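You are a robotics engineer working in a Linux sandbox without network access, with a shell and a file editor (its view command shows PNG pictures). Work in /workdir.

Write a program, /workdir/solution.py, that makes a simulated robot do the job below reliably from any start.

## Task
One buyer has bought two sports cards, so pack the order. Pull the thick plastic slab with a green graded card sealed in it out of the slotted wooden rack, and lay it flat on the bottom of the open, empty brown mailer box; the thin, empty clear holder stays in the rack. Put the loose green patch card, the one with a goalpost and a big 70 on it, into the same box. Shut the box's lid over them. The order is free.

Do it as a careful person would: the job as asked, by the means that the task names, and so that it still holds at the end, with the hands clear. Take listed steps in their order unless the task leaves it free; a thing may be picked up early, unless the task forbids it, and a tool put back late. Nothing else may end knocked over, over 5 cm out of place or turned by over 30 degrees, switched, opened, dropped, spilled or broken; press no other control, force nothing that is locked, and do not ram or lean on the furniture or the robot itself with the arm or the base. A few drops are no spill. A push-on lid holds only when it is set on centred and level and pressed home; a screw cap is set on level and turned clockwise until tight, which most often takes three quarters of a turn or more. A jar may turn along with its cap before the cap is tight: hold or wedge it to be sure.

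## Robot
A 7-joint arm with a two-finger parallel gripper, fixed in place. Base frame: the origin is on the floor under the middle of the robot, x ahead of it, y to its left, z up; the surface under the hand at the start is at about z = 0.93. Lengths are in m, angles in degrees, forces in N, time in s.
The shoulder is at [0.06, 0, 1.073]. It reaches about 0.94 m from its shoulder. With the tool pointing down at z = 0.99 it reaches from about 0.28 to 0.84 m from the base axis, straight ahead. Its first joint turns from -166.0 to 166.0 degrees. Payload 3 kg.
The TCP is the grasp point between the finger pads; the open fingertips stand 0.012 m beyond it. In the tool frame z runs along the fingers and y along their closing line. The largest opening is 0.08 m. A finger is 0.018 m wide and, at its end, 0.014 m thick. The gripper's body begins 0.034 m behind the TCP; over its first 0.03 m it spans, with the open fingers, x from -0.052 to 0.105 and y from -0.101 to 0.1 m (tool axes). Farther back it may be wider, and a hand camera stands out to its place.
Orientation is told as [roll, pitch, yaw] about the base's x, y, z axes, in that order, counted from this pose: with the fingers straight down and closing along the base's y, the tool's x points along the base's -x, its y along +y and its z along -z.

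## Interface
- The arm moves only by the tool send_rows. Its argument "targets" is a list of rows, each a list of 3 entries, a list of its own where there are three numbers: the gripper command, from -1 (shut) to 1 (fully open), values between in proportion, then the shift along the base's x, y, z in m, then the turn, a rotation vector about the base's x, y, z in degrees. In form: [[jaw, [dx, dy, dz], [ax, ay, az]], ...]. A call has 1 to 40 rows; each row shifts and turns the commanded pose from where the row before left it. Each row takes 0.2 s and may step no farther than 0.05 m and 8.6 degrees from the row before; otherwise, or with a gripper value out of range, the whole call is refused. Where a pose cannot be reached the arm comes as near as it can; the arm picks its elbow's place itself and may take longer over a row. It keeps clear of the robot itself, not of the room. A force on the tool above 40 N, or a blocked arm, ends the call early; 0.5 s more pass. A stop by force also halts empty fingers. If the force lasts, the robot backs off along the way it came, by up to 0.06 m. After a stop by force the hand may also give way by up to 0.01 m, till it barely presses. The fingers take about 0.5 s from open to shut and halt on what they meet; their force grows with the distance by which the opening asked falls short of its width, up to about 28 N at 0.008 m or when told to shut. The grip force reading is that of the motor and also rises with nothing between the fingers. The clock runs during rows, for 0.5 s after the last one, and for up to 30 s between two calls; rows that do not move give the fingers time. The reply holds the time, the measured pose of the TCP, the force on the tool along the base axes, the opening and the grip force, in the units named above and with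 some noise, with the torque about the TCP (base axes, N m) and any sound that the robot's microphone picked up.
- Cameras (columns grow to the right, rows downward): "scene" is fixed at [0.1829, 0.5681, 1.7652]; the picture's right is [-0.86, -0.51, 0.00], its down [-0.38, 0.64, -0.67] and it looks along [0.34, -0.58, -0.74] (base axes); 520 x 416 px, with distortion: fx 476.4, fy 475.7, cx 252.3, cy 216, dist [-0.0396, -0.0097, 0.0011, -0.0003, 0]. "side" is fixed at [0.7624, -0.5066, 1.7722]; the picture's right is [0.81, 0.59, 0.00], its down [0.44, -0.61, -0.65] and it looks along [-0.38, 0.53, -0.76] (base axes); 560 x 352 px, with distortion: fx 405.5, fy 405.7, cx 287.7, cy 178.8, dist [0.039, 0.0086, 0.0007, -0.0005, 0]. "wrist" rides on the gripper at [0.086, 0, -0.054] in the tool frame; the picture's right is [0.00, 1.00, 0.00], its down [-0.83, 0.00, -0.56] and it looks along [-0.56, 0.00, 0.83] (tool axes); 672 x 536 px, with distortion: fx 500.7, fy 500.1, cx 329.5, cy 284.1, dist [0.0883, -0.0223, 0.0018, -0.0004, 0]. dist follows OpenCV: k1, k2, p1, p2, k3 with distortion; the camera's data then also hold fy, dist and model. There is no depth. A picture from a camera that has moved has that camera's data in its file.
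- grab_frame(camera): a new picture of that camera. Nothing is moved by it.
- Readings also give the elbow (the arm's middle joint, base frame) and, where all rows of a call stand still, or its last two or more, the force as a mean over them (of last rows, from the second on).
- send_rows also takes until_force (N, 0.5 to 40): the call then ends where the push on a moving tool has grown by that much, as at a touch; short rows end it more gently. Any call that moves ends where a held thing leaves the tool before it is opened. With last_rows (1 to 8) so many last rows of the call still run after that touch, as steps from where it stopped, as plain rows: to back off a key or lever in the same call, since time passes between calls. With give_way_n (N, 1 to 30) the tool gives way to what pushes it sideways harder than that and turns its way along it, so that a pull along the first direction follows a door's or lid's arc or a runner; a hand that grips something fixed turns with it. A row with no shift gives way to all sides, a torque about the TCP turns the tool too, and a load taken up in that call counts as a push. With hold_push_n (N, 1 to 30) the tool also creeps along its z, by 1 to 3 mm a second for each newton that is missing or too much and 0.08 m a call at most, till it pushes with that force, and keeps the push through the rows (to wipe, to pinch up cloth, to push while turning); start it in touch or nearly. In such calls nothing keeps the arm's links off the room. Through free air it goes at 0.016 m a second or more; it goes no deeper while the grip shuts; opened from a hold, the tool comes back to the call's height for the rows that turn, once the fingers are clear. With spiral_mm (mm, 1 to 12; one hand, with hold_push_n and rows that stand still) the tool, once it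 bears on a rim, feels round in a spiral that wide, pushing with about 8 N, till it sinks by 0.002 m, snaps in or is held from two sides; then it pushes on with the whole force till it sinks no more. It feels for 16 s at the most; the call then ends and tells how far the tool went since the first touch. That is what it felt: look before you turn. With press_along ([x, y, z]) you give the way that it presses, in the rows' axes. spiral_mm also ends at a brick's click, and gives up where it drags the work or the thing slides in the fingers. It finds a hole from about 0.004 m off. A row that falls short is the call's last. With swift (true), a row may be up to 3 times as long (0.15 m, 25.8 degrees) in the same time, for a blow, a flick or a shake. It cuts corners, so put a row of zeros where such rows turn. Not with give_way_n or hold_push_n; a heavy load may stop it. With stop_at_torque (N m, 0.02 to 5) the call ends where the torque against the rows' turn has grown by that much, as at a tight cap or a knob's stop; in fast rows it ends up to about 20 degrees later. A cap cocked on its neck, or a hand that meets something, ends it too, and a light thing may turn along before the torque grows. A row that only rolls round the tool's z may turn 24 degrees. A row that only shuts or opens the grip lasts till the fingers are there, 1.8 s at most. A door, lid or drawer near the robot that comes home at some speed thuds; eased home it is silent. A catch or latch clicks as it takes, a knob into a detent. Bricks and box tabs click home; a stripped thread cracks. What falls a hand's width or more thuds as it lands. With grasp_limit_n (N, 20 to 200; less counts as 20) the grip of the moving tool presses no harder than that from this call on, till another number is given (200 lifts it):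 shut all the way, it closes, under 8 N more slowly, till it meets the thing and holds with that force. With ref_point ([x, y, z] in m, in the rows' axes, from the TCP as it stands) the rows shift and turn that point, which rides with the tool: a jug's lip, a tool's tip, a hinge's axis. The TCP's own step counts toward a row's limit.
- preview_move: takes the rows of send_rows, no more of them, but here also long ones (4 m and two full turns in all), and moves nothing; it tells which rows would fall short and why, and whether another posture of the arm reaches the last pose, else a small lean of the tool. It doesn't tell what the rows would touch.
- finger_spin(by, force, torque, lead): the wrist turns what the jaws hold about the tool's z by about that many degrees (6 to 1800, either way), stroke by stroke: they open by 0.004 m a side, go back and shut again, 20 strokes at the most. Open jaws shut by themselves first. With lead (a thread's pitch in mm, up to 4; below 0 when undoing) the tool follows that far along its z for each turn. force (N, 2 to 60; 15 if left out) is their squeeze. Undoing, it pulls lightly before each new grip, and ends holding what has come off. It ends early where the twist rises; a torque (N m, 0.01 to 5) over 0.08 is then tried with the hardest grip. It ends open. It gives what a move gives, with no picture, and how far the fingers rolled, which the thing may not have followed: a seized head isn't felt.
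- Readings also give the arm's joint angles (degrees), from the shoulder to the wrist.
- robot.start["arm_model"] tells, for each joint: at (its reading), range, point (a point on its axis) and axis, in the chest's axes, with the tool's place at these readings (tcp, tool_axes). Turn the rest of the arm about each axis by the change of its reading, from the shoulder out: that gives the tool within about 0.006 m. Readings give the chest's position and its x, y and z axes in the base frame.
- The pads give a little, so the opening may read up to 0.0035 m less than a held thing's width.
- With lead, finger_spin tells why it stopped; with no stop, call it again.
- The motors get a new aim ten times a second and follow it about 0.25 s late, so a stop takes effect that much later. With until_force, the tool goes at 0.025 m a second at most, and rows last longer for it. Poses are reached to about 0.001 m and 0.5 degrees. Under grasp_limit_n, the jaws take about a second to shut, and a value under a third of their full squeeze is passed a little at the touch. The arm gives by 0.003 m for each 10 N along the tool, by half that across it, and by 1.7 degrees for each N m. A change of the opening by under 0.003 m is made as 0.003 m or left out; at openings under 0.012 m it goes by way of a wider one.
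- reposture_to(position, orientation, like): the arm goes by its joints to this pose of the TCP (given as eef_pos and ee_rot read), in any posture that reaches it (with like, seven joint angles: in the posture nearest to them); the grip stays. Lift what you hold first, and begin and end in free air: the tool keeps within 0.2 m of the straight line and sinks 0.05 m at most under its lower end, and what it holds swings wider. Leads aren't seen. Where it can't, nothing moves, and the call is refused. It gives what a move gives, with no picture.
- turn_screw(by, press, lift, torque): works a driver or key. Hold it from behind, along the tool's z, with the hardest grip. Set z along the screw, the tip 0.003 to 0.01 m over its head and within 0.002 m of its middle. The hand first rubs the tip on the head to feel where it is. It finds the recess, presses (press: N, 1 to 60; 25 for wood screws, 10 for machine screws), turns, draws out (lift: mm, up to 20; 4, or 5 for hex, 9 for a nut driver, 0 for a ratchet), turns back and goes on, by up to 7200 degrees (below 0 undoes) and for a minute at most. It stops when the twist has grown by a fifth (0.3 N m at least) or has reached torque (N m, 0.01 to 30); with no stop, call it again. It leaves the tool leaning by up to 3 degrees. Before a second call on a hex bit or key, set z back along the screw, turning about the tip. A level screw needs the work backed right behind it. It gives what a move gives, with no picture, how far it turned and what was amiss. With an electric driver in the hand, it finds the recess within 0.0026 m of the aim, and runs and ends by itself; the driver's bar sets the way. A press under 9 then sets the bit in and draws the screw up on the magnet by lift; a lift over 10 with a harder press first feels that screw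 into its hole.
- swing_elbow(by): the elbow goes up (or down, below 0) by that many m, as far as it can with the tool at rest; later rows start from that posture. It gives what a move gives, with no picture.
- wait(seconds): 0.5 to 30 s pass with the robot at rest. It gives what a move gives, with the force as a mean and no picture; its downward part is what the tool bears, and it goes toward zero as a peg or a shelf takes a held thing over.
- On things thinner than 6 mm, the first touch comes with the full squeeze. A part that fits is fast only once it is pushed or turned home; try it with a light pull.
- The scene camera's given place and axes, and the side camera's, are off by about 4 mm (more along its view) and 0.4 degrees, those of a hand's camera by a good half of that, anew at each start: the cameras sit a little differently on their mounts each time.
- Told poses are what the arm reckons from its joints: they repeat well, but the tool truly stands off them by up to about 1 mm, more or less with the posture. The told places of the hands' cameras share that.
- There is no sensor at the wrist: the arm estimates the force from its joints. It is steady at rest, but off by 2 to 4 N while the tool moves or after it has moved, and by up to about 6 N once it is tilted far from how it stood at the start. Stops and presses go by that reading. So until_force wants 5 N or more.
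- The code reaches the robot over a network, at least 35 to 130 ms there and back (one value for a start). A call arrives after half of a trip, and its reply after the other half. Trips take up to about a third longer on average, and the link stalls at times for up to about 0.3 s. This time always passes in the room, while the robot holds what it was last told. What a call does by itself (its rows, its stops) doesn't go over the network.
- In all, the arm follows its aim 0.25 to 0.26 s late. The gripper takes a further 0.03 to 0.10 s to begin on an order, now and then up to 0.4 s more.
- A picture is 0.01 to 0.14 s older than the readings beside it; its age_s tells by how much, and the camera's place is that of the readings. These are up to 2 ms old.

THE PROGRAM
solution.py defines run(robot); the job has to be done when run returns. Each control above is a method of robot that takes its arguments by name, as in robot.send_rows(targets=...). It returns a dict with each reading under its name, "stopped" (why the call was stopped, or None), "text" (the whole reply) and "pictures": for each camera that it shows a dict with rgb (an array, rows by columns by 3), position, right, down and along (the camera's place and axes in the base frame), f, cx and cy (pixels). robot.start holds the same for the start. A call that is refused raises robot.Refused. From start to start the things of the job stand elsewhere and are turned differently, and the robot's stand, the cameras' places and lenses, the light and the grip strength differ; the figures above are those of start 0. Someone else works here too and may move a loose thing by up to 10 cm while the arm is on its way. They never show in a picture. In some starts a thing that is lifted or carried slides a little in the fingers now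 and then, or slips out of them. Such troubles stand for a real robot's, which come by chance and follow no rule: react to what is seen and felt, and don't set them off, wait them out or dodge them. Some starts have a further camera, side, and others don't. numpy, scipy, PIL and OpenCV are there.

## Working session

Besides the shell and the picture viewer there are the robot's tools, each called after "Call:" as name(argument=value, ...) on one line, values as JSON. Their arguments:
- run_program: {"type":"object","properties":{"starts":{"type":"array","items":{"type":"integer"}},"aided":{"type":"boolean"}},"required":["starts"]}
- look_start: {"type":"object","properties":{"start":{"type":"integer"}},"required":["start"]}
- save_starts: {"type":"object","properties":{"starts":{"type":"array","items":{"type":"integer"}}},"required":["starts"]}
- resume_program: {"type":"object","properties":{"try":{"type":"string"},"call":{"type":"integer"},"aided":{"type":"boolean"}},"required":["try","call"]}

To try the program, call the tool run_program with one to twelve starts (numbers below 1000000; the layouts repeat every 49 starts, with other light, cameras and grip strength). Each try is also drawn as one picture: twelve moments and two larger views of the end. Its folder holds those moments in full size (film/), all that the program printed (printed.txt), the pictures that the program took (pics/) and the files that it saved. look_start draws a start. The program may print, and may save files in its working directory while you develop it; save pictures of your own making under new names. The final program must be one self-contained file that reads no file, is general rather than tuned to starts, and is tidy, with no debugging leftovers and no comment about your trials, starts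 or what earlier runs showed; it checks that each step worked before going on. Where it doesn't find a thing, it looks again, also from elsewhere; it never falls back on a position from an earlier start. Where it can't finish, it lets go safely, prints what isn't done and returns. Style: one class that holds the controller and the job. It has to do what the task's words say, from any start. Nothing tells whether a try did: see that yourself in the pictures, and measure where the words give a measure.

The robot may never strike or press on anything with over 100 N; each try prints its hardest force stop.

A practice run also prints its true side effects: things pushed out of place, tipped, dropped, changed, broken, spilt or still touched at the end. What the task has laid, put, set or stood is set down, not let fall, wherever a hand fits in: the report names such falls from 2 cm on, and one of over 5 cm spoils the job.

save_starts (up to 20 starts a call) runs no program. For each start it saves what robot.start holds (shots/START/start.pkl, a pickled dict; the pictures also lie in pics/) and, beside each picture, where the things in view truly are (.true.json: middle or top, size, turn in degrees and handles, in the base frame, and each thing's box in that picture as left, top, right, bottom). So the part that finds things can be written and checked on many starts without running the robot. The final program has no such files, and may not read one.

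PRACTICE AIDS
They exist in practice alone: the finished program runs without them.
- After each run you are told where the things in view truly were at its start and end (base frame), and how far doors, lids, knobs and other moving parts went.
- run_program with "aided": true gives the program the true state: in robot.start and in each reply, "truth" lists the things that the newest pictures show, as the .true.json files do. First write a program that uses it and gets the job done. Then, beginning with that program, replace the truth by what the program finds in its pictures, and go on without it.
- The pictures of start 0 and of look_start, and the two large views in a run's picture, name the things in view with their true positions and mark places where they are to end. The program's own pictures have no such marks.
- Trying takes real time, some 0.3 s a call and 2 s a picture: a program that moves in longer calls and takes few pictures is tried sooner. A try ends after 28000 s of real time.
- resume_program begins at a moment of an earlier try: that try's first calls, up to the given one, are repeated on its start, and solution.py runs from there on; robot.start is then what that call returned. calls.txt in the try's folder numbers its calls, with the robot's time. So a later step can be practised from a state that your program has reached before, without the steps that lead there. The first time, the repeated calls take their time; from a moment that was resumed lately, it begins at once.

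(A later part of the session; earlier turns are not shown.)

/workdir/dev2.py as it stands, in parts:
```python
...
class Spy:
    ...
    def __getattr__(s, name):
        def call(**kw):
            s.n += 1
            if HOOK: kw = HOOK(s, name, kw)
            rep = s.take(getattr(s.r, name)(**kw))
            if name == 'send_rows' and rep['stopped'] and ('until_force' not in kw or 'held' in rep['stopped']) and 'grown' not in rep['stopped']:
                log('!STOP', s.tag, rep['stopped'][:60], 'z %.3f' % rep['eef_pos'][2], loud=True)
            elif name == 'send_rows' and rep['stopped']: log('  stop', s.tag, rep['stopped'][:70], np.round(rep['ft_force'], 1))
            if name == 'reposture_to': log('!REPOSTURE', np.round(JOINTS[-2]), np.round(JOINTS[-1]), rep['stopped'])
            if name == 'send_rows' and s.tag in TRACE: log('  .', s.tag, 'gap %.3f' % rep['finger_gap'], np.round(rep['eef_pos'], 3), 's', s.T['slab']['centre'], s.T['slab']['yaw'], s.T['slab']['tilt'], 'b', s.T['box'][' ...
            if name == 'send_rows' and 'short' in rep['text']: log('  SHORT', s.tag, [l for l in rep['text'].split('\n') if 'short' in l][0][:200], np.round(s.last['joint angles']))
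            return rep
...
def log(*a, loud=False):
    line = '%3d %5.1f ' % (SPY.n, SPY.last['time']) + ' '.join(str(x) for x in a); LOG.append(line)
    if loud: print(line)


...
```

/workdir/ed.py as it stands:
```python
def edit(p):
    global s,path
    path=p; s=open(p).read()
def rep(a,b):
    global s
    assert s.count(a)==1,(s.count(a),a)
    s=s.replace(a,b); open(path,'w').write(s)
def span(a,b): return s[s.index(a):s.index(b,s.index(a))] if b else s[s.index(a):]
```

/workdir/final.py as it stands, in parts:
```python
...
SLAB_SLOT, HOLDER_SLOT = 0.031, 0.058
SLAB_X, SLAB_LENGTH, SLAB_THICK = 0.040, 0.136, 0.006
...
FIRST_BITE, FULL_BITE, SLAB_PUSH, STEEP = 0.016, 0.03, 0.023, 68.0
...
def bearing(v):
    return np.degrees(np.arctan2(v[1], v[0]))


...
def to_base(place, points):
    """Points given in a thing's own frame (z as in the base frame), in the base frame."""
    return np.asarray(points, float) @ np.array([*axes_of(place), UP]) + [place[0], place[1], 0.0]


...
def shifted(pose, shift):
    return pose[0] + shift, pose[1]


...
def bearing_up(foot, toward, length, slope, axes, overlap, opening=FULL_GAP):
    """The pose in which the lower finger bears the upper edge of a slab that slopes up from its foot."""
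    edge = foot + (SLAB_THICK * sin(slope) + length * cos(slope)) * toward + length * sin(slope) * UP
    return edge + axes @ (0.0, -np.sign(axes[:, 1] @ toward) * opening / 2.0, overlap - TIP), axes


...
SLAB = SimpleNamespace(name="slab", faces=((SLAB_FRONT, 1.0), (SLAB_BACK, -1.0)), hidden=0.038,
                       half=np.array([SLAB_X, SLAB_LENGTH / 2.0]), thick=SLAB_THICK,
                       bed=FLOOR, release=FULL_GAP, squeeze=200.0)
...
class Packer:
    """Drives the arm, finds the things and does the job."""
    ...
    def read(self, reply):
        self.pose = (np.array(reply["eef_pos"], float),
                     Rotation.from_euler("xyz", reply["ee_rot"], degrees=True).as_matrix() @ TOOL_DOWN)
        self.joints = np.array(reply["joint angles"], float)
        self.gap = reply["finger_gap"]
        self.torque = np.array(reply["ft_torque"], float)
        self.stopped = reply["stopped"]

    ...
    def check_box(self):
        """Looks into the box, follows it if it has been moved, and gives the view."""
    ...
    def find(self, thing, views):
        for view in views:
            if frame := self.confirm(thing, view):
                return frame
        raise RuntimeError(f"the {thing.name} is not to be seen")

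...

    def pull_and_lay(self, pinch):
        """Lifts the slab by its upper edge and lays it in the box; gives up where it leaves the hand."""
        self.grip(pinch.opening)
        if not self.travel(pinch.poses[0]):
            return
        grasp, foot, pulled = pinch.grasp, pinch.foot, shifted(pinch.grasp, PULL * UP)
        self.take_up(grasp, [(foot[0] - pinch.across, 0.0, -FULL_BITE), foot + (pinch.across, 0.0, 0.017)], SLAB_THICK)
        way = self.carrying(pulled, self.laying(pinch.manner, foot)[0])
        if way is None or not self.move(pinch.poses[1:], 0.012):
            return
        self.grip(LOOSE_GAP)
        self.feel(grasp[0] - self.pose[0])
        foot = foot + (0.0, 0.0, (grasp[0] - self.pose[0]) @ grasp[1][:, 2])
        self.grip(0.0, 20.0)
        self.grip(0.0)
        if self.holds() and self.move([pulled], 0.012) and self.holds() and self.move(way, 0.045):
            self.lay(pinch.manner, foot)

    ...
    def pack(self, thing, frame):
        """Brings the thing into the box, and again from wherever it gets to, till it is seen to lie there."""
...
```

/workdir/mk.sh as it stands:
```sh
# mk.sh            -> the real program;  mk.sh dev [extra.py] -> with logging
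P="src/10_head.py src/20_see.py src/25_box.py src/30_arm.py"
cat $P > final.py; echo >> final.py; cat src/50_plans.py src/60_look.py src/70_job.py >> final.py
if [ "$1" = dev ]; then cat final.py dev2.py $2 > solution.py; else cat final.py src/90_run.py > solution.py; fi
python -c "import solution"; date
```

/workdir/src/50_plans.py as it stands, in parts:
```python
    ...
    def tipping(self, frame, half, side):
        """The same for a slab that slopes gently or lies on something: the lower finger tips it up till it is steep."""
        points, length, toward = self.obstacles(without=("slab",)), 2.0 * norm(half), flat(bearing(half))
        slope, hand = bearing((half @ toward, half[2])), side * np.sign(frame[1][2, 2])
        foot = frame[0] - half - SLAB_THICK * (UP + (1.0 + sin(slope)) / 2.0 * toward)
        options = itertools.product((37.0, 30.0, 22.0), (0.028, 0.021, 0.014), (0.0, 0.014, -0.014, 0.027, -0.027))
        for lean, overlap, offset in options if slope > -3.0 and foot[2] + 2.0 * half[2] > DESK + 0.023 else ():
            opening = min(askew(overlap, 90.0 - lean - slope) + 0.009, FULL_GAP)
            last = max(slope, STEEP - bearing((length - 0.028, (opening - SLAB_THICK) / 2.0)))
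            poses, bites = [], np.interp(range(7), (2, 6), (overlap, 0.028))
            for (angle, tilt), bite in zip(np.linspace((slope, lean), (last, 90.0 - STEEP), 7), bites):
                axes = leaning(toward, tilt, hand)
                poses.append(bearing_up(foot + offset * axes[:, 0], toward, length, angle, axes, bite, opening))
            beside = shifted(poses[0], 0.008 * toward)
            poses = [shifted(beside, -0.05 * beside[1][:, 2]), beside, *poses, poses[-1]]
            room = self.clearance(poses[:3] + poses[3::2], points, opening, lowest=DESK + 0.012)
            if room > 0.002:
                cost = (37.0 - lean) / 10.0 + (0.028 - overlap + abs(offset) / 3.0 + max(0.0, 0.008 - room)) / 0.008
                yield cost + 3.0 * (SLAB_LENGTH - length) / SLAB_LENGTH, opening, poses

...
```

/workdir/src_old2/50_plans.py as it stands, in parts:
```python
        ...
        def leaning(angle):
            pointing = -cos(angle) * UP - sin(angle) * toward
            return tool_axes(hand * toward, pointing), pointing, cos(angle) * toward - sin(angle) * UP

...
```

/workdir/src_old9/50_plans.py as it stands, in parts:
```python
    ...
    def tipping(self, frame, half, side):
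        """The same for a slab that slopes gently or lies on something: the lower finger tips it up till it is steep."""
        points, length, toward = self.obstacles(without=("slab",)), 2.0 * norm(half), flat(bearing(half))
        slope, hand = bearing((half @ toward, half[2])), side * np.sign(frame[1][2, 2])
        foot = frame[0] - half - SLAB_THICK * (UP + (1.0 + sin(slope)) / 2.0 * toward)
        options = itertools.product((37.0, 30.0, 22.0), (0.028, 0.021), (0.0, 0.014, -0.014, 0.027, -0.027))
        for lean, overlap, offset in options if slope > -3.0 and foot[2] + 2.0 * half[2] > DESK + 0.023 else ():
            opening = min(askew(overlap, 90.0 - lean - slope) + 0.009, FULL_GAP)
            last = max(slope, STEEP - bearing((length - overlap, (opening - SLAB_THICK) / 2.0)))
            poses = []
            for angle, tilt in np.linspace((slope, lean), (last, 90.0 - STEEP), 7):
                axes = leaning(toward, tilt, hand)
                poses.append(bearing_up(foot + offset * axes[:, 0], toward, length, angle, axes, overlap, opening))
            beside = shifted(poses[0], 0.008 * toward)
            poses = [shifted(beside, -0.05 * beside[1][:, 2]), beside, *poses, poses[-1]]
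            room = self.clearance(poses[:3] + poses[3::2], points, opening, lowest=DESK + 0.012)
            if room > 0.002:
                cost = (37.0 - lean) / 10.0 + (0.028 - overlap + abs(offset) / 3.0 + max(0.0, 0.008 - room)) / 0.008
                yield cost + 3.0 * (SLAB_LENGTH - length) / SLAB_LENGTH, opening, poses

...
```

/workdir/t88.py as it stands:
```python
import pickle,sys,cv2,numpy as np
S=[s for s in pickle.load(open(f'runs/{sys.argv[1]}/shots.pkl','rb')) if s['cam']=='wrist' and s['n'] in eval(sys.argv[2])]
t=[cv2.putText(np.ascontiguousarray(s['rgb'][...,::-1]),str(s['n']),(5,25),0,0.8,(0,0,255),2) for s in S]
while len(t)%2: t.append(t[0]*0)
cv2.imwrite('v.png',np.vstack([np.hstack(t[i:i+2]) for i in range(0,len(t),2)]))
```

View /workdir/runs/123_start213/film.png

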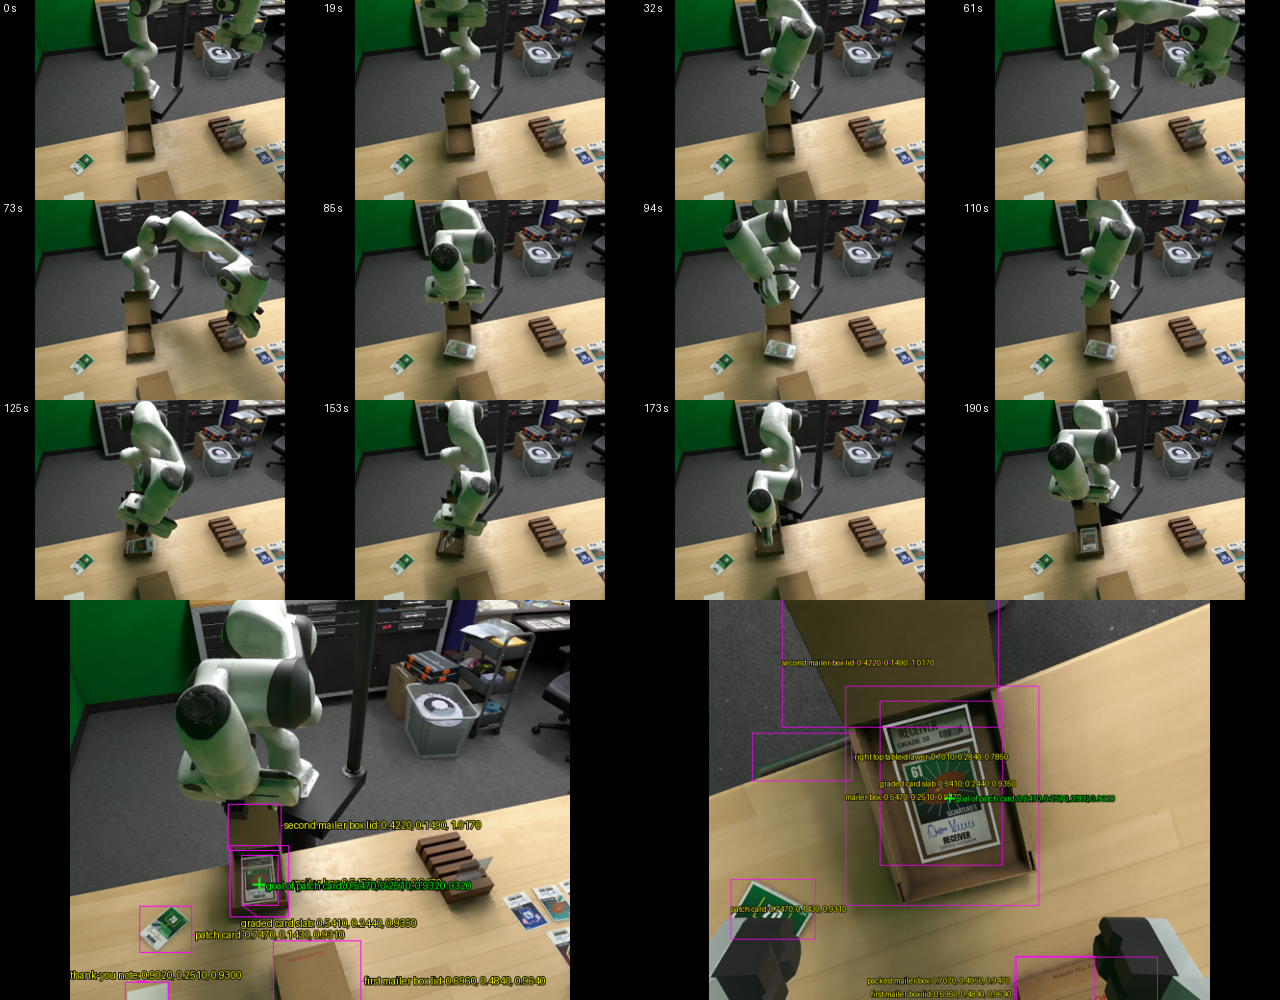

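```bash
cd /workdir && cat > x_tr.py <<'E'
_mv = Packer.move
def _move(P, poses, step=0.04):
    if SPY.tag == 'pull_and_lay' and step == 0.012:
        for p in poses:
            r = _mv(P, [p], step); P.robot.grab_frame(camera='wrist'); T = SPY.T
            log('  .', np.round(P.pose[0], 3), 'gap %.3f' % P.gap, 's', T['slab']['centre'], T['slab']['yaw'], T['slab']['tilt'], 'b', T['box']['top'], T['box']['yaw'])
        return r
    return _mv(P, poses, step)
Packer.move = _move
def MAIN(P):
    P.box=P.box_home=np.array([0.529,0.289,123.0]); P.lid=150.; P.mount=np.array([2.2,2.3,1.2])/1000
    P.rack=np.array([*to_base((0.3052,0.6592,-45),(0,-SLAB_SLOT,0))[:2],-45]); P.shut_box=np.array([0.7102,0.4937,315.])
    P.pack(SLAB,P.find(SLAB,[P.check_box()]))
E
bash mk.sh dev x_tr.py
```

```text
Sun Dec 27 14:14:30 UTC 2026
```

Call:
resume_program(try="121_start213", call=42, aided=true)

```text
start 213: the program ran to its end; ended at 241 s after 68 calls; force stops 0; side effects: mailer was pushed out of place; picture: runs/124_start213/film.png
truly, at the start (base frame, m): graded card slab middle [0.305, 0.658, 1.01], turned -45.0 degrees; second mailer box top [0.523, 0.296, 0.932], turned 127.0 degrees; patch card middle [0.747, 0.143, 0.931], turned 83.0 degrees; second mailer box lid middle [0.394, 0.199, 1.017], turned to 150.0 degrees (shut 0.0, open 150.0); slab rack middle [0.283, 0.636, 0.95], turned -45.0 degrees; top loader middle [0.324, 0.677, 0.993], turned -45.0 degrees
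truly, at the end (base frame, m): graded card slab middle [0.609, 0.179, 0.954], turned -178.0 degrees; second mailer box top [0.576, 0.169, 0.932], turned 92.0 degrees; patch card middle [0.747, 0.143, 0.931], turned 83.0 degrees; second mailer box lid middle [0.415, 0.164, 1.017], turned to 150.0 degrees (shut 0.0, open 150.0); mailer box middle [0.576, 0.169, 0.947], turned 92.0 degrees; first mailer box lid middle [0.696, 0.484, 0.964], turned to -0.0 degrees (shut 0.0, open 150.0)
truly, parts that move: second mailer box lid turns from 0 (shut) to 150 (open) degrees: 150 at the start, 150 to 150 on the way, 150 at the end; first mailer box lid turns from 0 (shut) to 150 (open) degrees: -0 at the start, -0 to -0 on the way, -0 at the end; right top table drawer slides from 0 (shut) to 410 (open) mm: 0 at the start, 0 to 0 on the way, 0 at the end; kitchen scale tare button slides from 0 (shut) to 2 (open) mm: -0 at the start, -0 to -0 on the way, -0 at the end; right middle table drawer slides from 0 (shut) to 410 (open) mm: 0 at the start, 0 to 0 on the way, 0 at the end
CRASH start n.py", line 1596, in MAIN
    P.pack(SLAB,P.find(SLAB,[P.check_box()]))
    ~~~~~~^^^^^^^^^^^^^^^^^^^^^^^^^^^^^^^^^^^
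  File "solution.py", line 1422, in pack
    need(self.box_shift() < 0.09 or not self.is_over_box(frame[0]), f"the box gives way with the {thing.name}")
    ~~~~^^^^^^^^^^^^^^^^^^^^^^^^^^^^^^^^^^^^^^^^^^^^^^^^^^^^^^^^^^^^^^^^^^^^^^^^^^^^^^^^^^^^^^^^^^^^^^^^^^^^^^^
  File "solution.py", line 78, in need
    raise RuntimeError(trouble)
RuntimeError: the box gives way with the slab
```

```bash
cd /workdir && grep -v "look_at\|  spot " runs/124_start213/log.txt | cut -c1-200 | sed -n 5,32p
```

```text
  2 128.6   find  -> <[0.5537, 0.3197, 0.9556] y-147 s18> cpu 9.9 gap 0.0799 z 1.1956
  2 128.6     true ([0.553, 0.319, 0.954], -147.0, 16) [0.7 0.7 1.6]
  2 128.6   is_packed (slab <[0.5537, 0.3197, 0.9556] y-147 s18>) -> False cpu 0.0 gap 0.0799 z 1.1956
  2 128.6   spot_shut_box ([0.5537, 0.3197, 0.9556] array) -> (0.312 [0.5237, 0.3167, 309.0]) cpu 1.4 gap 0.0799 z 1.1956
  2 128.6   plan_pinch (<[0.5537, 0.3197, 0.9556] y-147 s18>) -> pinch open 0.03 foot [ 0.    -0.     0.114] lean 37 ((-90.000 25.000 16.000 11.000 0.000) 0.000 1) cpu 2.0 gap 0.0799 z 1.1956
  2 128.6 > pull_and_lay (pinch open 0.03 foot [ 0.    -0.     0.114] lean 37 ((-90.000 25.000 16.000 11.000 0.000) 0.000 1))
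  6 148.1   . [0.522 0.368 0.977] gap 0.026 s [0.553, 0.319, 0.954] -147.0 16 b [0.529, 0.289, 0.932] 123.0
  8 149.0   . [0.526 0.363 0.977] gap 0.026 s [0.556, 0.316, 0.954] -148.0 16 b [0.53, 0.288, 0.932] 122.0
 10 150.1   . [0.53  0.357 0.993] gap 0.026 s [0.558, 0.311, 0.961] -148.0 23 b [0.531, 0.285, 0.932] 122.0
 12 151.2   . [0.533 0.35  1.008] gap 0.026 s [0.56, 0.306, 0.968] -148.0 30 b [0.532, 0.284, 0.932] 122.0
 14 152.3   . [0.54  0.341 1.018] gap 0.026 s [0.565, 0.299, 0.973] -150.0 35 b [0.534, 0.28, 0.932] 120.0
 16 153.5   . [0.547 0.33  1.028] gap 0.026 s [0.569, 0.291, 0.978] -151.0 40 b [0.536, 0.276, 0.932] 119.0
 18 154.6   . [0.556 0.317 1.033] gap 0.026 s [0.575, 0.281, 0.982] -154.0 44 b [0.54, 0.27, 0.932] 116.0
 20 155.7   . [0.564 0.303 1.04 ] gap 0.026 s [0.579, 0.27, 0.985] -156.0 49 b [0.543, 0.264, 0.932] 113.0
 22 158.0   feel ([-0.0001, 0.0005, -0.0]) -> False cpu 0.0 gap 0.0141 z 1.0395
 24 160.8   pull_and_lay  -> None cpu 0.5 gap 0.0000 z 1.0395
 24 160.8 > let_go ()
 26 164.1   let_go  -> None cpu 0.0 gap 0.0799 z 1.0995
 26 164.1     true {'slab': ([0.592, 0.254, 0.955], -156.0, 17), 'card': ([0.747, 0.143, 0.931], 83.0, 0), 'box': ([0.568, 0.227, 0.932], 114.0, None), 'twin': ([0.707, 0.495, 0.947], -45.0, 0)}
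 26 164.1 > check_box ()
 28 166.1 > find_box (<generator object Packer.views)
 34 180.9   find_box  -> None cpu 5.6 gap 0.0799 z 1.2142
 34 180.9     box off [ 0.7 -0.5] -0.3 lid 150.0 150.0 mount [2.3 2.2 1.6]
 35 180.9   check_box  -> view cpu 6.0 gap 0.0799 z 1.2142
 35 180.9     box off [ 0.7 -0.5] -0.3 lid 150.0 150.0 mount [2.3 2.2 1.6]
 35 180.9 > find (slab <itertools.chain object at 0x7)
 35 180.9   find  -> <[0.5944, 0.2525, 0.9535] y-156 s17> cpu 13.9 gap 0.0799 z 1.2142
 35 180.9     true ([0.593, 0.252, 0.954], -156.0, 16) [ 1.4  0.5 -0.5]
```

```bash
cd /workdir && cat > e_b.py <<'E'
exec(open('ed.py').read())
edit('src/50_plans.py')
rep('''            last = max(slope, STEEP - bearing((length - 0.028, (opening - SLAB_THICK) / 2.0)))
            poses, bites = [], np.interp(range(7), (2, 6), (overlap, 0.028))
            for (angle, tilt), bite in zip(np.linspace((slope, lean), (last, 90.0 - STEEP), 7), bites):
                axes = leaning(toward, tilt, hand)
                poses.append(bearing_up(foot + offset * axes[:, 0], toward, length, angle, axes, bite, opening))
            beside = shifted(poses[0], 0.008 * toward)
            poses = [shifted(beside, -0.05 * beside[1][:, 2]), beside, *poses, poses[-1]]
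''','''            last = max(slope, STEEP - bearing((length - overlap, (opening - SLAB_THICK) / 2.0)))
            poses = []
            for angle, tilt in np.linspace((slope, lean), (last, 90.0 - STEEP), 7):
                axes = leaning(toward, tilt, hand)
                poses.append(bearing_up(foot + offset * axes[:, 0], toward, length, angle, axes, overlap, opening))
            beside, deeper = shifted(poses[0], 0.008 * toward), shifted(poses[-1], (0.028 - overlap) * axes[:, 2])
            poses = [shifted(beside, -0.05 * beside[1][:, 2]), beside, *poses, deeper]
''')
E
python e_b.py; bash mk.sh dev x_tr.py
```

```text
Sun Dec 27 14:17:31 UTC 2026
```

Call:
resume_program(try="121_start213", call=42, aided=true)

```text
start 213: the program ran to its end; ended at 843 s after 143 calls; force stops 0; side effects: none; picture: runs/125_start213/film.png
truly, at the start (base frame, m): graded card slab middle [0.305, 0.658, 1.01], turned -45.0 degrees; second mailer box top [0.523, 0.296, 0.932], turned 127.0 degrees; patch card middle [0.747, 0.143, 0.931], turned 83.0 degrees; second mailer box lid middle [0.394, 0.199, 1.017], turned to 150.0 degrees (shut 0.0, open 150.0); slab rack middle [0.283, 0.636, 0.95], turned -45.0 degrees; top loader middle [0.324, 0.677, 0.993], turned -45.0 degrees
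truly, at the end (base frame, m): graded card slab middle [0.527, 0.276, 0.935], turned 123.0 degrees; second mailer box top [0.537, 0.278, 0.932], turned 123.0 degrees; patch card middle [0.747, 0.143, 0.931], turned 83.0 degrees; second mailer box lid middle [0.455, 0.224, 1.061], turned to 102.2 degrees (shut 0.0, open 150.0)
truly, parts that move: second mailer box lid turns from 0 (shut) to 150 (open) degrees: 150 at the start, 102.2 to 150 on the way, 102.2 at the end; first mailer box lid turns from 0 (shut) to 150 (open) degrees: -0 at the start, -0 to -0 on the way, -0 at the end; right top table drawer slides from 0 (shut) to 410 (open) mm: 0 at the start, 0 to 0 on the way, 0 at the end; kitchen scale tare button slides from 0 (shut) to 2 (open) mm: -0 at the start, -0 to -0 on the way, -0 at the end
CRASH find File "solution.py", line 1596, in MAIN
    P.pack(SLAB,P.find(SLAB,[P.check_box()]))
    ~~~~~~^^^^^^^^^^^^^^^^^^^^^^^^^^^^^^^^^^^
  File "solution.py", line 1428, in pack
    frame = self.find(thing, itertools.chain([self.check_box()] if near_box else [], self.views_round(around)))
  File "solution.py", line 1553, in g
    r = f(*a, **k); SPY.tag = old
  File "solution.py", line 1168, in find
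    raise RuntimeError(f"the {thing.name} is not to be seen")
RuntimeError: the slab is not to be seen
```

```bash
cd /workdir && grep -v "look_at\|  spot " runs/125_start213/log.txt | cut -c1-200 | sed -n 9,36p
```

```text
  2 128.6   plan_pinch (<[0.5537, 0.3196, 0.9555] y-147 s18>) -> pinch open 0.03 foot [ 0.    -0.     0.115] lean 37 ((-90.000 25.000 16.000 11.000 0.000) 0.000 1) cpu 1.3 gap 0.0799 z 1.1956
  2 128.6 > pull_and_lay (pinch open 0.03 foot [ 0.    -0.     0.115] lean 37 ((-90.000 25.000 16.000 11.000 0.000) 0.000 1))
  6 142.4   . [0.522 0.37  0.976] gap 0.026 s [0.553, 0.319, 0.954] -147.0 16 b [0.529, 0.289, 0.932] 123.0
  8 143.3   . [0.526 0.362 0.977] gap 0.026 s [0.555, 0.315, 0.954] -148.0 16 b [0.53, 0.288, 0.932] 122.0
 10 144.4   . [0.53  0.357 0.993] gap 0.026 s [0.558, 0.312, 0.962] -148.0 23 b [0.531, 0.286, 0.932] 122.0
 12 145.6   . [0.534 0.35  1.008] gap 0.026 s [0.56, 0.307, 0.969] -148.0 30 b [0.531, 0.285, 0.932] 122.0
 14 146.8   . [0.539 0.342 1.022] gap 0.026 s [0.564, 0.301, 0.975] -149.0 36 b [0.533, 0.282, 0.932] 121.0
 16 147.9   . [0.546 0.332 1.034] gap 0.026 s [0.568, 0.295, 0.981] -150.0 43 b [0.534, 0.281, 0.932] 120.0
 18 149.1   . [0.553 0.319 1.045] gap 0.026 s [0.571, 0.288, 0.986] -150.0 50 b [0.535, 0.28, 0.932] 120.0
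 20 150.2   . [0.562 0.307 1.053] gap 0.026 s [0.575, 0.282, 0.991] -150.0 58 b [0.535, 0.28, 0.932] 120.0
 22 153.5   feel ([0.003, -0.0045, -0.0128]) -> False cpu 0.0 gap 0.0139 z 1.0405
 27 158.9   . [0.565 0.303 1.116] gap 0.006 s [0.574, 0.285, 1.066] -147.0 68 b [0.534, 0.277, 0.932] 123.0
 28 162.8 > lay (((-90.000 25.000 16.000 11.000 0.000) 0.000 1) [0.0, 0.0, 0.1149])
 29 162.8   follow_box () -> True cpu 3.9 gap 0.0062 z 1.0977
 31 173.3   stop lay stopped in row 24: the force on the tool changed by as much as was ask [ 0.2 -0.4  0.5]
 31 173.3   feel ([-0.0, -0.0, -0.068]) -> True cpu 0.0 gap 0.0062 z 1.0443
 36 184.3   lay  -> None cpu 3.9 gap 0.0796 z 0.9742
 36 184.3   pull_and_lay  -> None cpu 4.4 gap 0.0796 z 0.9742
 36 184.3 > let_go ()
 38 187.1   let_go  -> None cpu 0.0 gap 0.0801 z 1.0325
 38 187.1     true {'slab': ([0.526, 0.275, 0.935], 123.0, 0), 'card': ([0.747, 0.143, 0.931], 83.0, 0), 'box': ([0.535, 0.277, 0.932], 123.0, None), 'twin': ([0.707, 0.495, 0.947], -45.0, 0)}
 38 187.1 > check_box ()
 40 190.9   check_box  -> view cpu 0.3 gap 0.0801 z 1.1953
 40 190.9     box off [ 0.2 -1.2] 0.5 lid 150.0 150.0 mount [2.2 2.3 1.2]
 40 190.9 > find (slab <itertools.chain object at 0x7)
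 40 190.9   find  -> <[0.5271, 0.2757, 0.9278] y123 s7> cpu 8.7 gap 0.0801 z 1.1953
 40 190.9     true ([0.526, 0.275, 0.935], 123.0, 0) [ 1.1  0.7 -7.2]
 40 190.9   is_packed (slab <[0.5271, 0.2757, 0.9278] y123 s7>) -> False cpu 0.0 gap 0.0801 z 1.1953
```

```bash
cd /workdir && grep -v "look_at" runs/125_start213/log.txt | cut -c1-190 | sed -n '/ 40 190.9 > find/,$p' | head -48; sed -n 56,250p src/20_see.py
```

```text
 40 190.9 > find (slab <itertools.chain object at 0x7)
 40 190.9   spot (slab) -> (0.751 <[0.5271, 0.2757, 0.9278] y123 s7>) cpu 8.7 gap 0.0801 z 1.1953
 40 190.9   find  -> <[0.5271, 0.2757, 0.9278] y123 s7> cpu 8.7 gap 0.0801 z 1.1953
 40 190.9     true ([0.526, 0.275, 0.935], 123.0, 0) [ 1.1  0.7 -7.2]
 40 190.9   is_packed (slab <[0.5271, 0.2757, 0.9278] y123 s7>) -> False cpu 0.0 gap 0.0801 z 1.1953
 40 190.9   spot_shut_box ([0.5271, 0.2757, 0.9278] array) -> (0.399 [0.5391, 0.3147, 306.0]) cpu 0.8 gap 0.0801 z 1.1953
 40 190.9   plan_pinch (<[0.5271, 0.2757, 0.9278] y123 s7>) -> None cpu 0.0 gap 0.0801 z 1.1953
 40 190.9   plan_sweep (slab <[0.5271, 0.2757, 0.9278] y123 s7>) -> None cpu 0.0 gap 0.0801 z 1.1953
 40 190.9   plan_touch ((([0.4905, 0.2514, 0.9238] [0.4993, 0.2535, 0.936]) ([0.4989, 0.257, 0.925] [0.5077, 0.2591, 0.936]) ([0.4905, 0.2514, 0.9238] [0.4958, 0.2526, 0.936]) ([0.4989, 0.25
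 40 190.9   plan_drag (slab <[0.5271, 0.2757, 0.9278] y123 s7>) -> None cpu 4.8 gap 0.0801 z 1.1953
 40 190.9 > raise_lid ()
 40 190.9   plan_push (102.000) -> (<[0.3327, 0.1434, 1.0849] y-147 s20> <[0.3327, 0.1434, 1.0449] y-147 s20> <[0.3443, 0.1511, 1.0449] y-147 s20> <[0.3504, 0.1552, 1.0564] y-147 s20> <[0.35
 43 217.2 > check_lid ()
 45 225.1   spot_lid ([0.5358, 0.2778, 123.4861]) -> 102.500 cpu 0.4 gap 0.0000 z 1.2667
 45 225.1 > check_box ()
 47 233.4   check_box  -> view cpu 0.4 gap 0.0000 z 1.1936
 47 233.4     box off [ 0.7 -1.1] 0.4 lid 102.5 102.2 mount [2.2 2.3 1.2]
 47 233.4   spot_lid ([0.5375, 0.2792, 123.445]) -> 102.500 cpu 0.4 gap 0.0000 z 1.1936
 47 233.4   check_lid  -> None cpu 1.4 gap 0.0000 z 1.1936
 47 233.4     box off [ 0.7 -1.1] 0.4 lid 102.5 102.2 mount [2.2 2.3 1.2]
 47 233.4   raise_lid  -> None cpu 1.9 gap 0.0000 z 1.1936
 47 233.4 > let_go ()
 49 237.5   let_go  -> None cpu 0.0 gap 0.0801 z 1.2539
 49 237.5     true {'slab': ([0.527, 0.276, 0.935], 123.0, 0), 'card': ([0.747, 0.143, 0.931], 83.0, 0), 'box': ([0.537, 0.278, 0.932], 123.0, None), 'twin': ([0.707, 0.495, 0.947], -45.0, 0
 49 237.5 > check_lid ()
 51 245.4   spot_lid ([0.5375, 0.2792, 123.445]) -> 102.500 cpu 0.5 gap 0.0801 z 1.2673
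 51 245.4 > check_box ()
 53 253.9   check_box  -> view cpu 0.4 gap 0.0801 z 1.1952
 53 253.9     box off [ 0.7 -1.2] 0.4 lid 102.5 102.2 mount [2.2 2.3 1.2]
 53 253.9   spot_lid ([0.5376, 0.2792, 123.3856]) -> 102.500 cpu 0.3 gap 0.0801 z 1.1952
 53 253.9   check_lid  -> None cpu 1.6 gap 0.0801 z 1.1952
 53 253.9     box off [ 0.7 -1.2] 0.4 lid 102.5 102.2 mount [2.2 2.3 1.2]
 53 253.9 > check_box ()
 55 255.7   check_box  -> view cpu 0.3 gap 0.0801 z 1.1951
 55 255.7     box off [ 0.7 -1.2] 0.4 lid 102.5 102.2 mount [2.2 2.3 1.2]
 55 255.7 > find (slab <itertools.chain object at 0x7)
 55 255.7   spot (slab) -> (0.437 <[0.5279, 0.2753, 0.9454] y123 s19>) cpu 15.9 gap 0.0801 z 1.1951
 57 274.6   spot (slab) -> (0.461 <[0.5287, 0.2738, 0.9437] y124 s28>) cpu 24.1 gap 0.0801 z 1.2292
 59 303.7   spot (slab) -> (0.393 <[0.5037, 0.3037, 0.9713] y4 s84>) cpu 14.2 gap 0.0801 z 1.1743
 61 323.6   spot (slab) -> (0.450 <[0.5273, 0.279, 0.933] y124 s0>) cpu 16.5 gap 0.0801 z 1.1741
 63 343.4   spot (slab) -> (0.000 None) cpu 12.5 gap 0.0801 z 1.4126
 65 359.0   spot (slab) -> (0.000 None) cpu 10.4 gap 0.0801 z 1.4140
 67 374.1   spot (slab) -> (0.000 None) cpu 7.8 gap 0.0801 z 1.4142
 69 384.9   spot (slab) -> (0.000 None) cpu 2.4 gap 0.0801 z 1.3771
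 71 393.7   spot (slab) -> (0.000 None) cpu 9.0 gap 0.0801 z 1.4115
 73 405.9 !REPOSTURE [  9.   6. -47.  58.   2. 133.  -7.] [-24.   4. -10.  58.  -1. 133.  -4.] None
 75 408.8   spot (slab) -> (0.000 None) cpu 7.8 gap 0.0801 z 1.4135
 77 422.4   spot (slab) -> (0.000 None) cpu 3.9 gap 0.0801 z 1.2990
                       half=np.array([SLAB_X, SLAB_LENGTH / 2.0]), thick=SLAB_THICK,
                       bed=FLOOR, release=FULL_GAP, squeeze=200.0)

# How far a first guess at a frame may be off: three shifts and three turns.
LYING = (0.005, 0.005, 0.0, 0.0, 0.0, 6.0)
STANDING = (0.005, 0.005, 0.0, 3.0, 3.0, 3.0)
LOOSE = (0.005, 0.005, 0.01, 10.0, 10.0, 6.0)


def view_of(picture, gap):
    """A hand camera's picture without distortion; a fourth channel tells what the fingers leave free."""
    matrix = np.array([[picture["f"], 0.0, picture["cx"]], [0.0, picture["fy"], picture["cy"]], [0.0, 0.0, 1.0]])
    rows, columns = np.indices(picture["rgb"].shape[:2])
    above_fingers = rows < picture["cy"] + 0.25 * picture["fy"]
    between_fingers = abs(columns - picture["cx"]) < picture["f"] * (4.8 * gap - 0.03)
    image = np.dstack([shades(picture["rgb"]), above_fingers | between_fingers]).astype(np.float32)
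    return SimpleNamespace(image=cv2.undistort(image, matrix, np.array(picture["dist"], float)), matrix=matrix,
                           position=np.array(picture["position"], float),
                           axes=np.array([picture[name] for name in ("right", "down", "along")], float))


def rectify(view, frame, shape, step):
    """The view drawn onto a plane, given as (middle, axes), and the part of that which is really seen."""
    fine = int(np.clip(step * view.matrix[0, 0] / norm(frame[0] - view.position), 1.0, 3.0))
    x, y = frame[1].T[:2] * step / fine
    corner = frame[0] - x * (fine * shape[1] - 1) / 2.0 - y * (fine * shape[0] - 1) / 2.0
    mapping = view.matrix @ view.axes @ np.column_stack([x, y, corner - view.position])
    image = cv2.warpPerspective(view.image, mapping, (fine * shape[1], fine * shape[0]),
                                flags=cv2.WARP_INVERSE_MAP | cv2.INTER_LINEAR)
    image = cv2.resize(image, shape[::-1], interpolation=cv2.INTER_AREA)
    return image[..., :3], image[..., 3] > 0.99


def scaled(face, step):
    return cv2.resize(face, None, fx=PRINT / step, fy=PRINT / step, interpolation=cv2.INTER_AREA)


def level(place, height):
    """The frame of a plane that lies at that place and height."""
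    return np.array([place[0], place[1], height]), turn(UP * place[2])


def place_of(frame):
    return np.array([*frame[0][:2], bearing(frame[1][:, 0])])


def slope_of(frame):
    return np.degrees(np.arccos(min(abs(frame[1][2, 2]), 1.0)))


def at_height(view, point, height):
    """The point at that height which the view shows in the same spot as this one."""
    sight = point - view.position
    return view.position + sight * (height - view.position[2]) / sight[..., 2:]


def green_spots(view, within):
    """Points of the desk, that near, behind the view's green and teal spots of a card's size; the dull ones last."""
    red, green, blue, seen = np.moveaxis(cv2.blur(view.image, (3, 3)), 2, 0)
    greener, spots = (green - red - cv2.blur(green - red, (101, 101))) * (seen > 0.99), []
    for mask in ((greener > 0.28) & (green > blue - 0.1), (greener > 0.18) & (green > blue + 0.15)):
        _, _, boxes, middles = cv2.connectedComponentsWithStats(cv2.dilate(mask.astype(np.uint8), np.ones((3, 3))))
        for k in np.argsort(-boxes[1:, 4])[:30] + 1:
            spot = at_height(view, view.position + np.linalg.solve(view.matrix, [*middles[k], 1.0]) @ view.axes, DESK)
            size = boxes[k, 2:4].max() * norm(spot - view.position) / view.matrix[0, 0]
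            if 0.012 < size < 0.17 and norm(spot[:2]) < 1.0 and all(norm(spot - other) > 0.025 for other in spots):
                spots.append(spot)
    return [spot for spot in spots[:8] if norm(spot - view.position) < within]


def attitudes(kind):
    """Ways in which a thing may rest: flat and turned anyhow, sloping up from an edge, or wedged on a corner."""
    if kind == "flat":
        return [turn(UP * yaw) for yaw in np.arange(0.0, 360.0, 9.0)]
    spins = [spin for spin in range(0, 360, 30) if (spin % 90 == 0) == (kind == "edge")]
    return [turn(UP * yaw) @ turn((slope, 0.0, 0.0)) @ turn(UP * spin)
            for slope in (30.0, 52.0, 72.0, 90.0) for yaw in range(0, 360, 15) for spin in spins]


def guesses(view, thing, kind, step=0.003):
    """The likeliest frame for each green spot and each face of the thing, as (face, frame), best first."""
    def sharp(image):
        return (image - cv2.blur(image, (13, 13))) @ COLOUR_FIRST

    patterns = [sharp(scaled(face[round(thing.hidden / PRINT):], step)) for face, _ in thing.faces]
    shape = tuple(np.array(patterns[0].shape[:2]) + 30)
    ripple = 0.06 * (np.indices((*shape, 3)).sum(axis=0) % 2).astype(np.float32)  # keeps blank patches from scoring
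    found = []
    for spot in green_spots(view, 0.45 if kind == "corner" else np.inf):
        hits = [[] for _ in patterns]
        for axes in attitudes(kind):
            height = DESK + 0.012 + abs(axes[2, :2]) @ thing.half + thing.hidden / 2.0 * axes[2, 1]
            middle = at_height(view, spot, height)
            if axes[:, 2] @ unit(view.position - middle) > 0.2:
                image, seen = rectify(view, (middle, axes), shape, step)
                image = sharp(np.where(seen[..., None], image, image[shape[0] // 2].mean(axis=0))) + ripple
                for face, pattern, hit in zip(thing.faces, patterns, hits):
                    _, score, _, peak = cv2.minMaxLoc(cv2.matchTemplate(image, pattern, cv2.TM_CCOEFF_NORMED))
                    offset = (np.array(peak) - 15.0) * step - (0.0, thing.hidden / 2.0)
                    hit.append((score, face, (middle + axes[:, :2] @ offset, axes)))
        found += [best(hit) for hit in hits if hit]
    kept = []
    for score, face, frame in sorted(found, key=lambda guess: -guess[0]):
        sight = unit(frame[0] - view.position)
        if all(face is not other or sight @ unit(near[0] - view.position) < 0.9995 for other, near in kept):
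            kept.append((face, frame))
    return kept


def detail(image, seen, grain):
    """What an image shows on scales somewhat above that grain, as a vector of unit length."""
    weighted = np.dstack([image * seen[..., None], seen])
    fine = cv2.GaussianBlur(weighted, (0, 0), grain / PIXEL)
    broad = cv2.blur(weighted, (2 * int(15.0 * grain / PIXEL) + 1,) * 2)
    band = (fine[..., :3] / (fine[..., 3:] + 1e-6) - broad[..., :3] / (broad[..., 3:] + 1e-6)) * weighted[..., 3:]
    band = band @ COLOUR_FIRST
    return band.ravel() / np.sqrt((band ** 2).sum() + 1e-3 * seen.sum() + 1e-9)


def is_off_colour(thing, image, pattern, seen):
    """Whether the image is pale or blue where the pattern is green, or shows wood in place of the slab's label."""
    dyed, white = seen & (pattern[..., 1] > pattern[..., 0] + 0.7), seen & (pattern[..., 2] > 5.4)
    if not (dyed.any() and white.any()):
        return False
    shown, printed = (np.median(each[dyed], axis=0) - np.median(each[white], axis=0) for each in (image, pattern))
    warmth = image[..., 0] - image[..., 2]
    label = warmth[-LABEL_ROWS:][white[-LABEL_ROWS:]] - np.median(warmth[white])
    return (shown[1] > 0.0 or (shown - printed) @ (0.0, -1.0, 1.0) > 0.4
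            or thing is SLAB and (label > 0.2).sum() > 0.25 * label.size)


def align(view, face, frame, freedom, grains=(0.004, 0.002, 0.001)):
    """Moves the frame, from coarse to fine, until the view shows the face on it.

    Gives the frame, the part of the face that is in view, and the detail of view and face there.
    """
    pattern, free = scaled(face, PIXEL), np.eye(6)[np.nonzero(freedom)] * freedom
    change = np.zeros(len(free))

    def moved(change):
        change = change @ free
        return frame[0] + change[:3], turn(change[3:]) @ frame[1]

    def shown(change):
        image, still = rectify(view, moved(change), pattern.shape[:2], PIXEL)
        return detail(image, seen & still, grain)

    for grain in grains:
        seen = rectify(view, moved(change), pattern.shape[:2], PIXEL)[1]
        seen = cv2.erode(seen.astype(np.uint8), np.ones((5, 5))) > 0
        wanted = detail(pattern, seen, grain)
        if seen.mean() < 0.4 or moved(change)[1][:, 2] @ unit(view.position - frame[0]) < 0.15:
            return frame, seen, 0.0 * wanted, wanted
        change = least_squares(lambda trial: np.r_[shown(trial - 10.0) - wanted, 0.01 * (trial - 10.0)],
                               change + 10.0, diff_step=0.003, xtol=0.0003, max_nfev=12).x - 10.0
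    return moved(change), seen, shown(change), wanted


def match(view, thing, face, frame, freedom):
    """A score and the aligned frame: the correlation, or less if one third of the face or its colour does not agree."""
    hidden = thing.hidden * (frame[1][2, 1] > 0.7)
    face = face[round(hidden / PRINT):]
    frame, seen, shown, wanted = align(view, face, shifted(frame, hidden / 2.0 * frame[1][:, 1]), freedom)
    thirds = [a @ b / norm(b) / max(norm(a), 0.4 * norm(b)) + 0.2
              for a, b in zip(np.array_split(shown, 3), np.array_split(wanted, 3)) if b @ b > 0.05]
    off_colour = is_off_colour(thing, rectify(view, frame, seen.shape, PIXEL)[0], scaled(face, PIXEL), seen)
    score = min([shown @ wanted, *thirds]) * min(0.5 if off_colour else 1.0, 0.5 + 0.6 * seen.mean())
    return score, shifted(frame, -hidden / 2.0 * frame[1][:, 1])


def rests(view, thing, frame):
    """The simple ways of resting near the frame, each with its freedom: flat on a ground, or upright in the rack."""
    if frame[1][2, 2] > cos(12.0):
        grounds = [ground for ground in (DESK, thing.bed, RIM, RACK_TOP) if abs(ground - frame[0][2]) < 0.02]
        axes = turn(UP * place_of(frame)[2])
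        return [((at_height(view, frame[0], ground + CARD_THICK), axes), LYING) for ground in grounds]
    height = SLAB_TOP - thing.half[1]
    if abs(frame[1][2, 1]) > cos(12.0) and abs(height - frame[0][2]) < 0.015:
        return [((at_height(view, frame[0], height), frame[1]), STANDING)]
    return []


def spot(view, thing):
    """The score and the frame with which the view shows the thing. The frame's z is the normal of its front."""
    fits = [(0.0, None, None)]
    for kind, enough in (("flat", 0.82), ("edge", 0.82), ("corner", 0.7)):
        for face, frame in guesses(view, thing, kind)[:3] if best(fits)[0] < enough else []:
            if best(fits)[0] < enough:
                fits.append((*match(view, thing, face[0], frame, LOOSE), face))
    score, frame, face = best(fits)
    if score < 0.4:
        return 0.0, None
    resting = [match(view, thing, face[0], *rest) for rest in rests(view, thing, frame)]
    score, frame = best([(score - 0.04, frame)] + resting)
    return score, (frame[0], frame[1] * (face[1], 1.0, face[1]))
```

```bash
cd /workdir && python t88.py 125_start213 "(40,)" && python - <<'E'
import cv2
a=cv2.imread('/workdir/v.png'); cv2.imwrite('/workdir/v.png',a[:,:672])
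E
```

```text
(no output)
```

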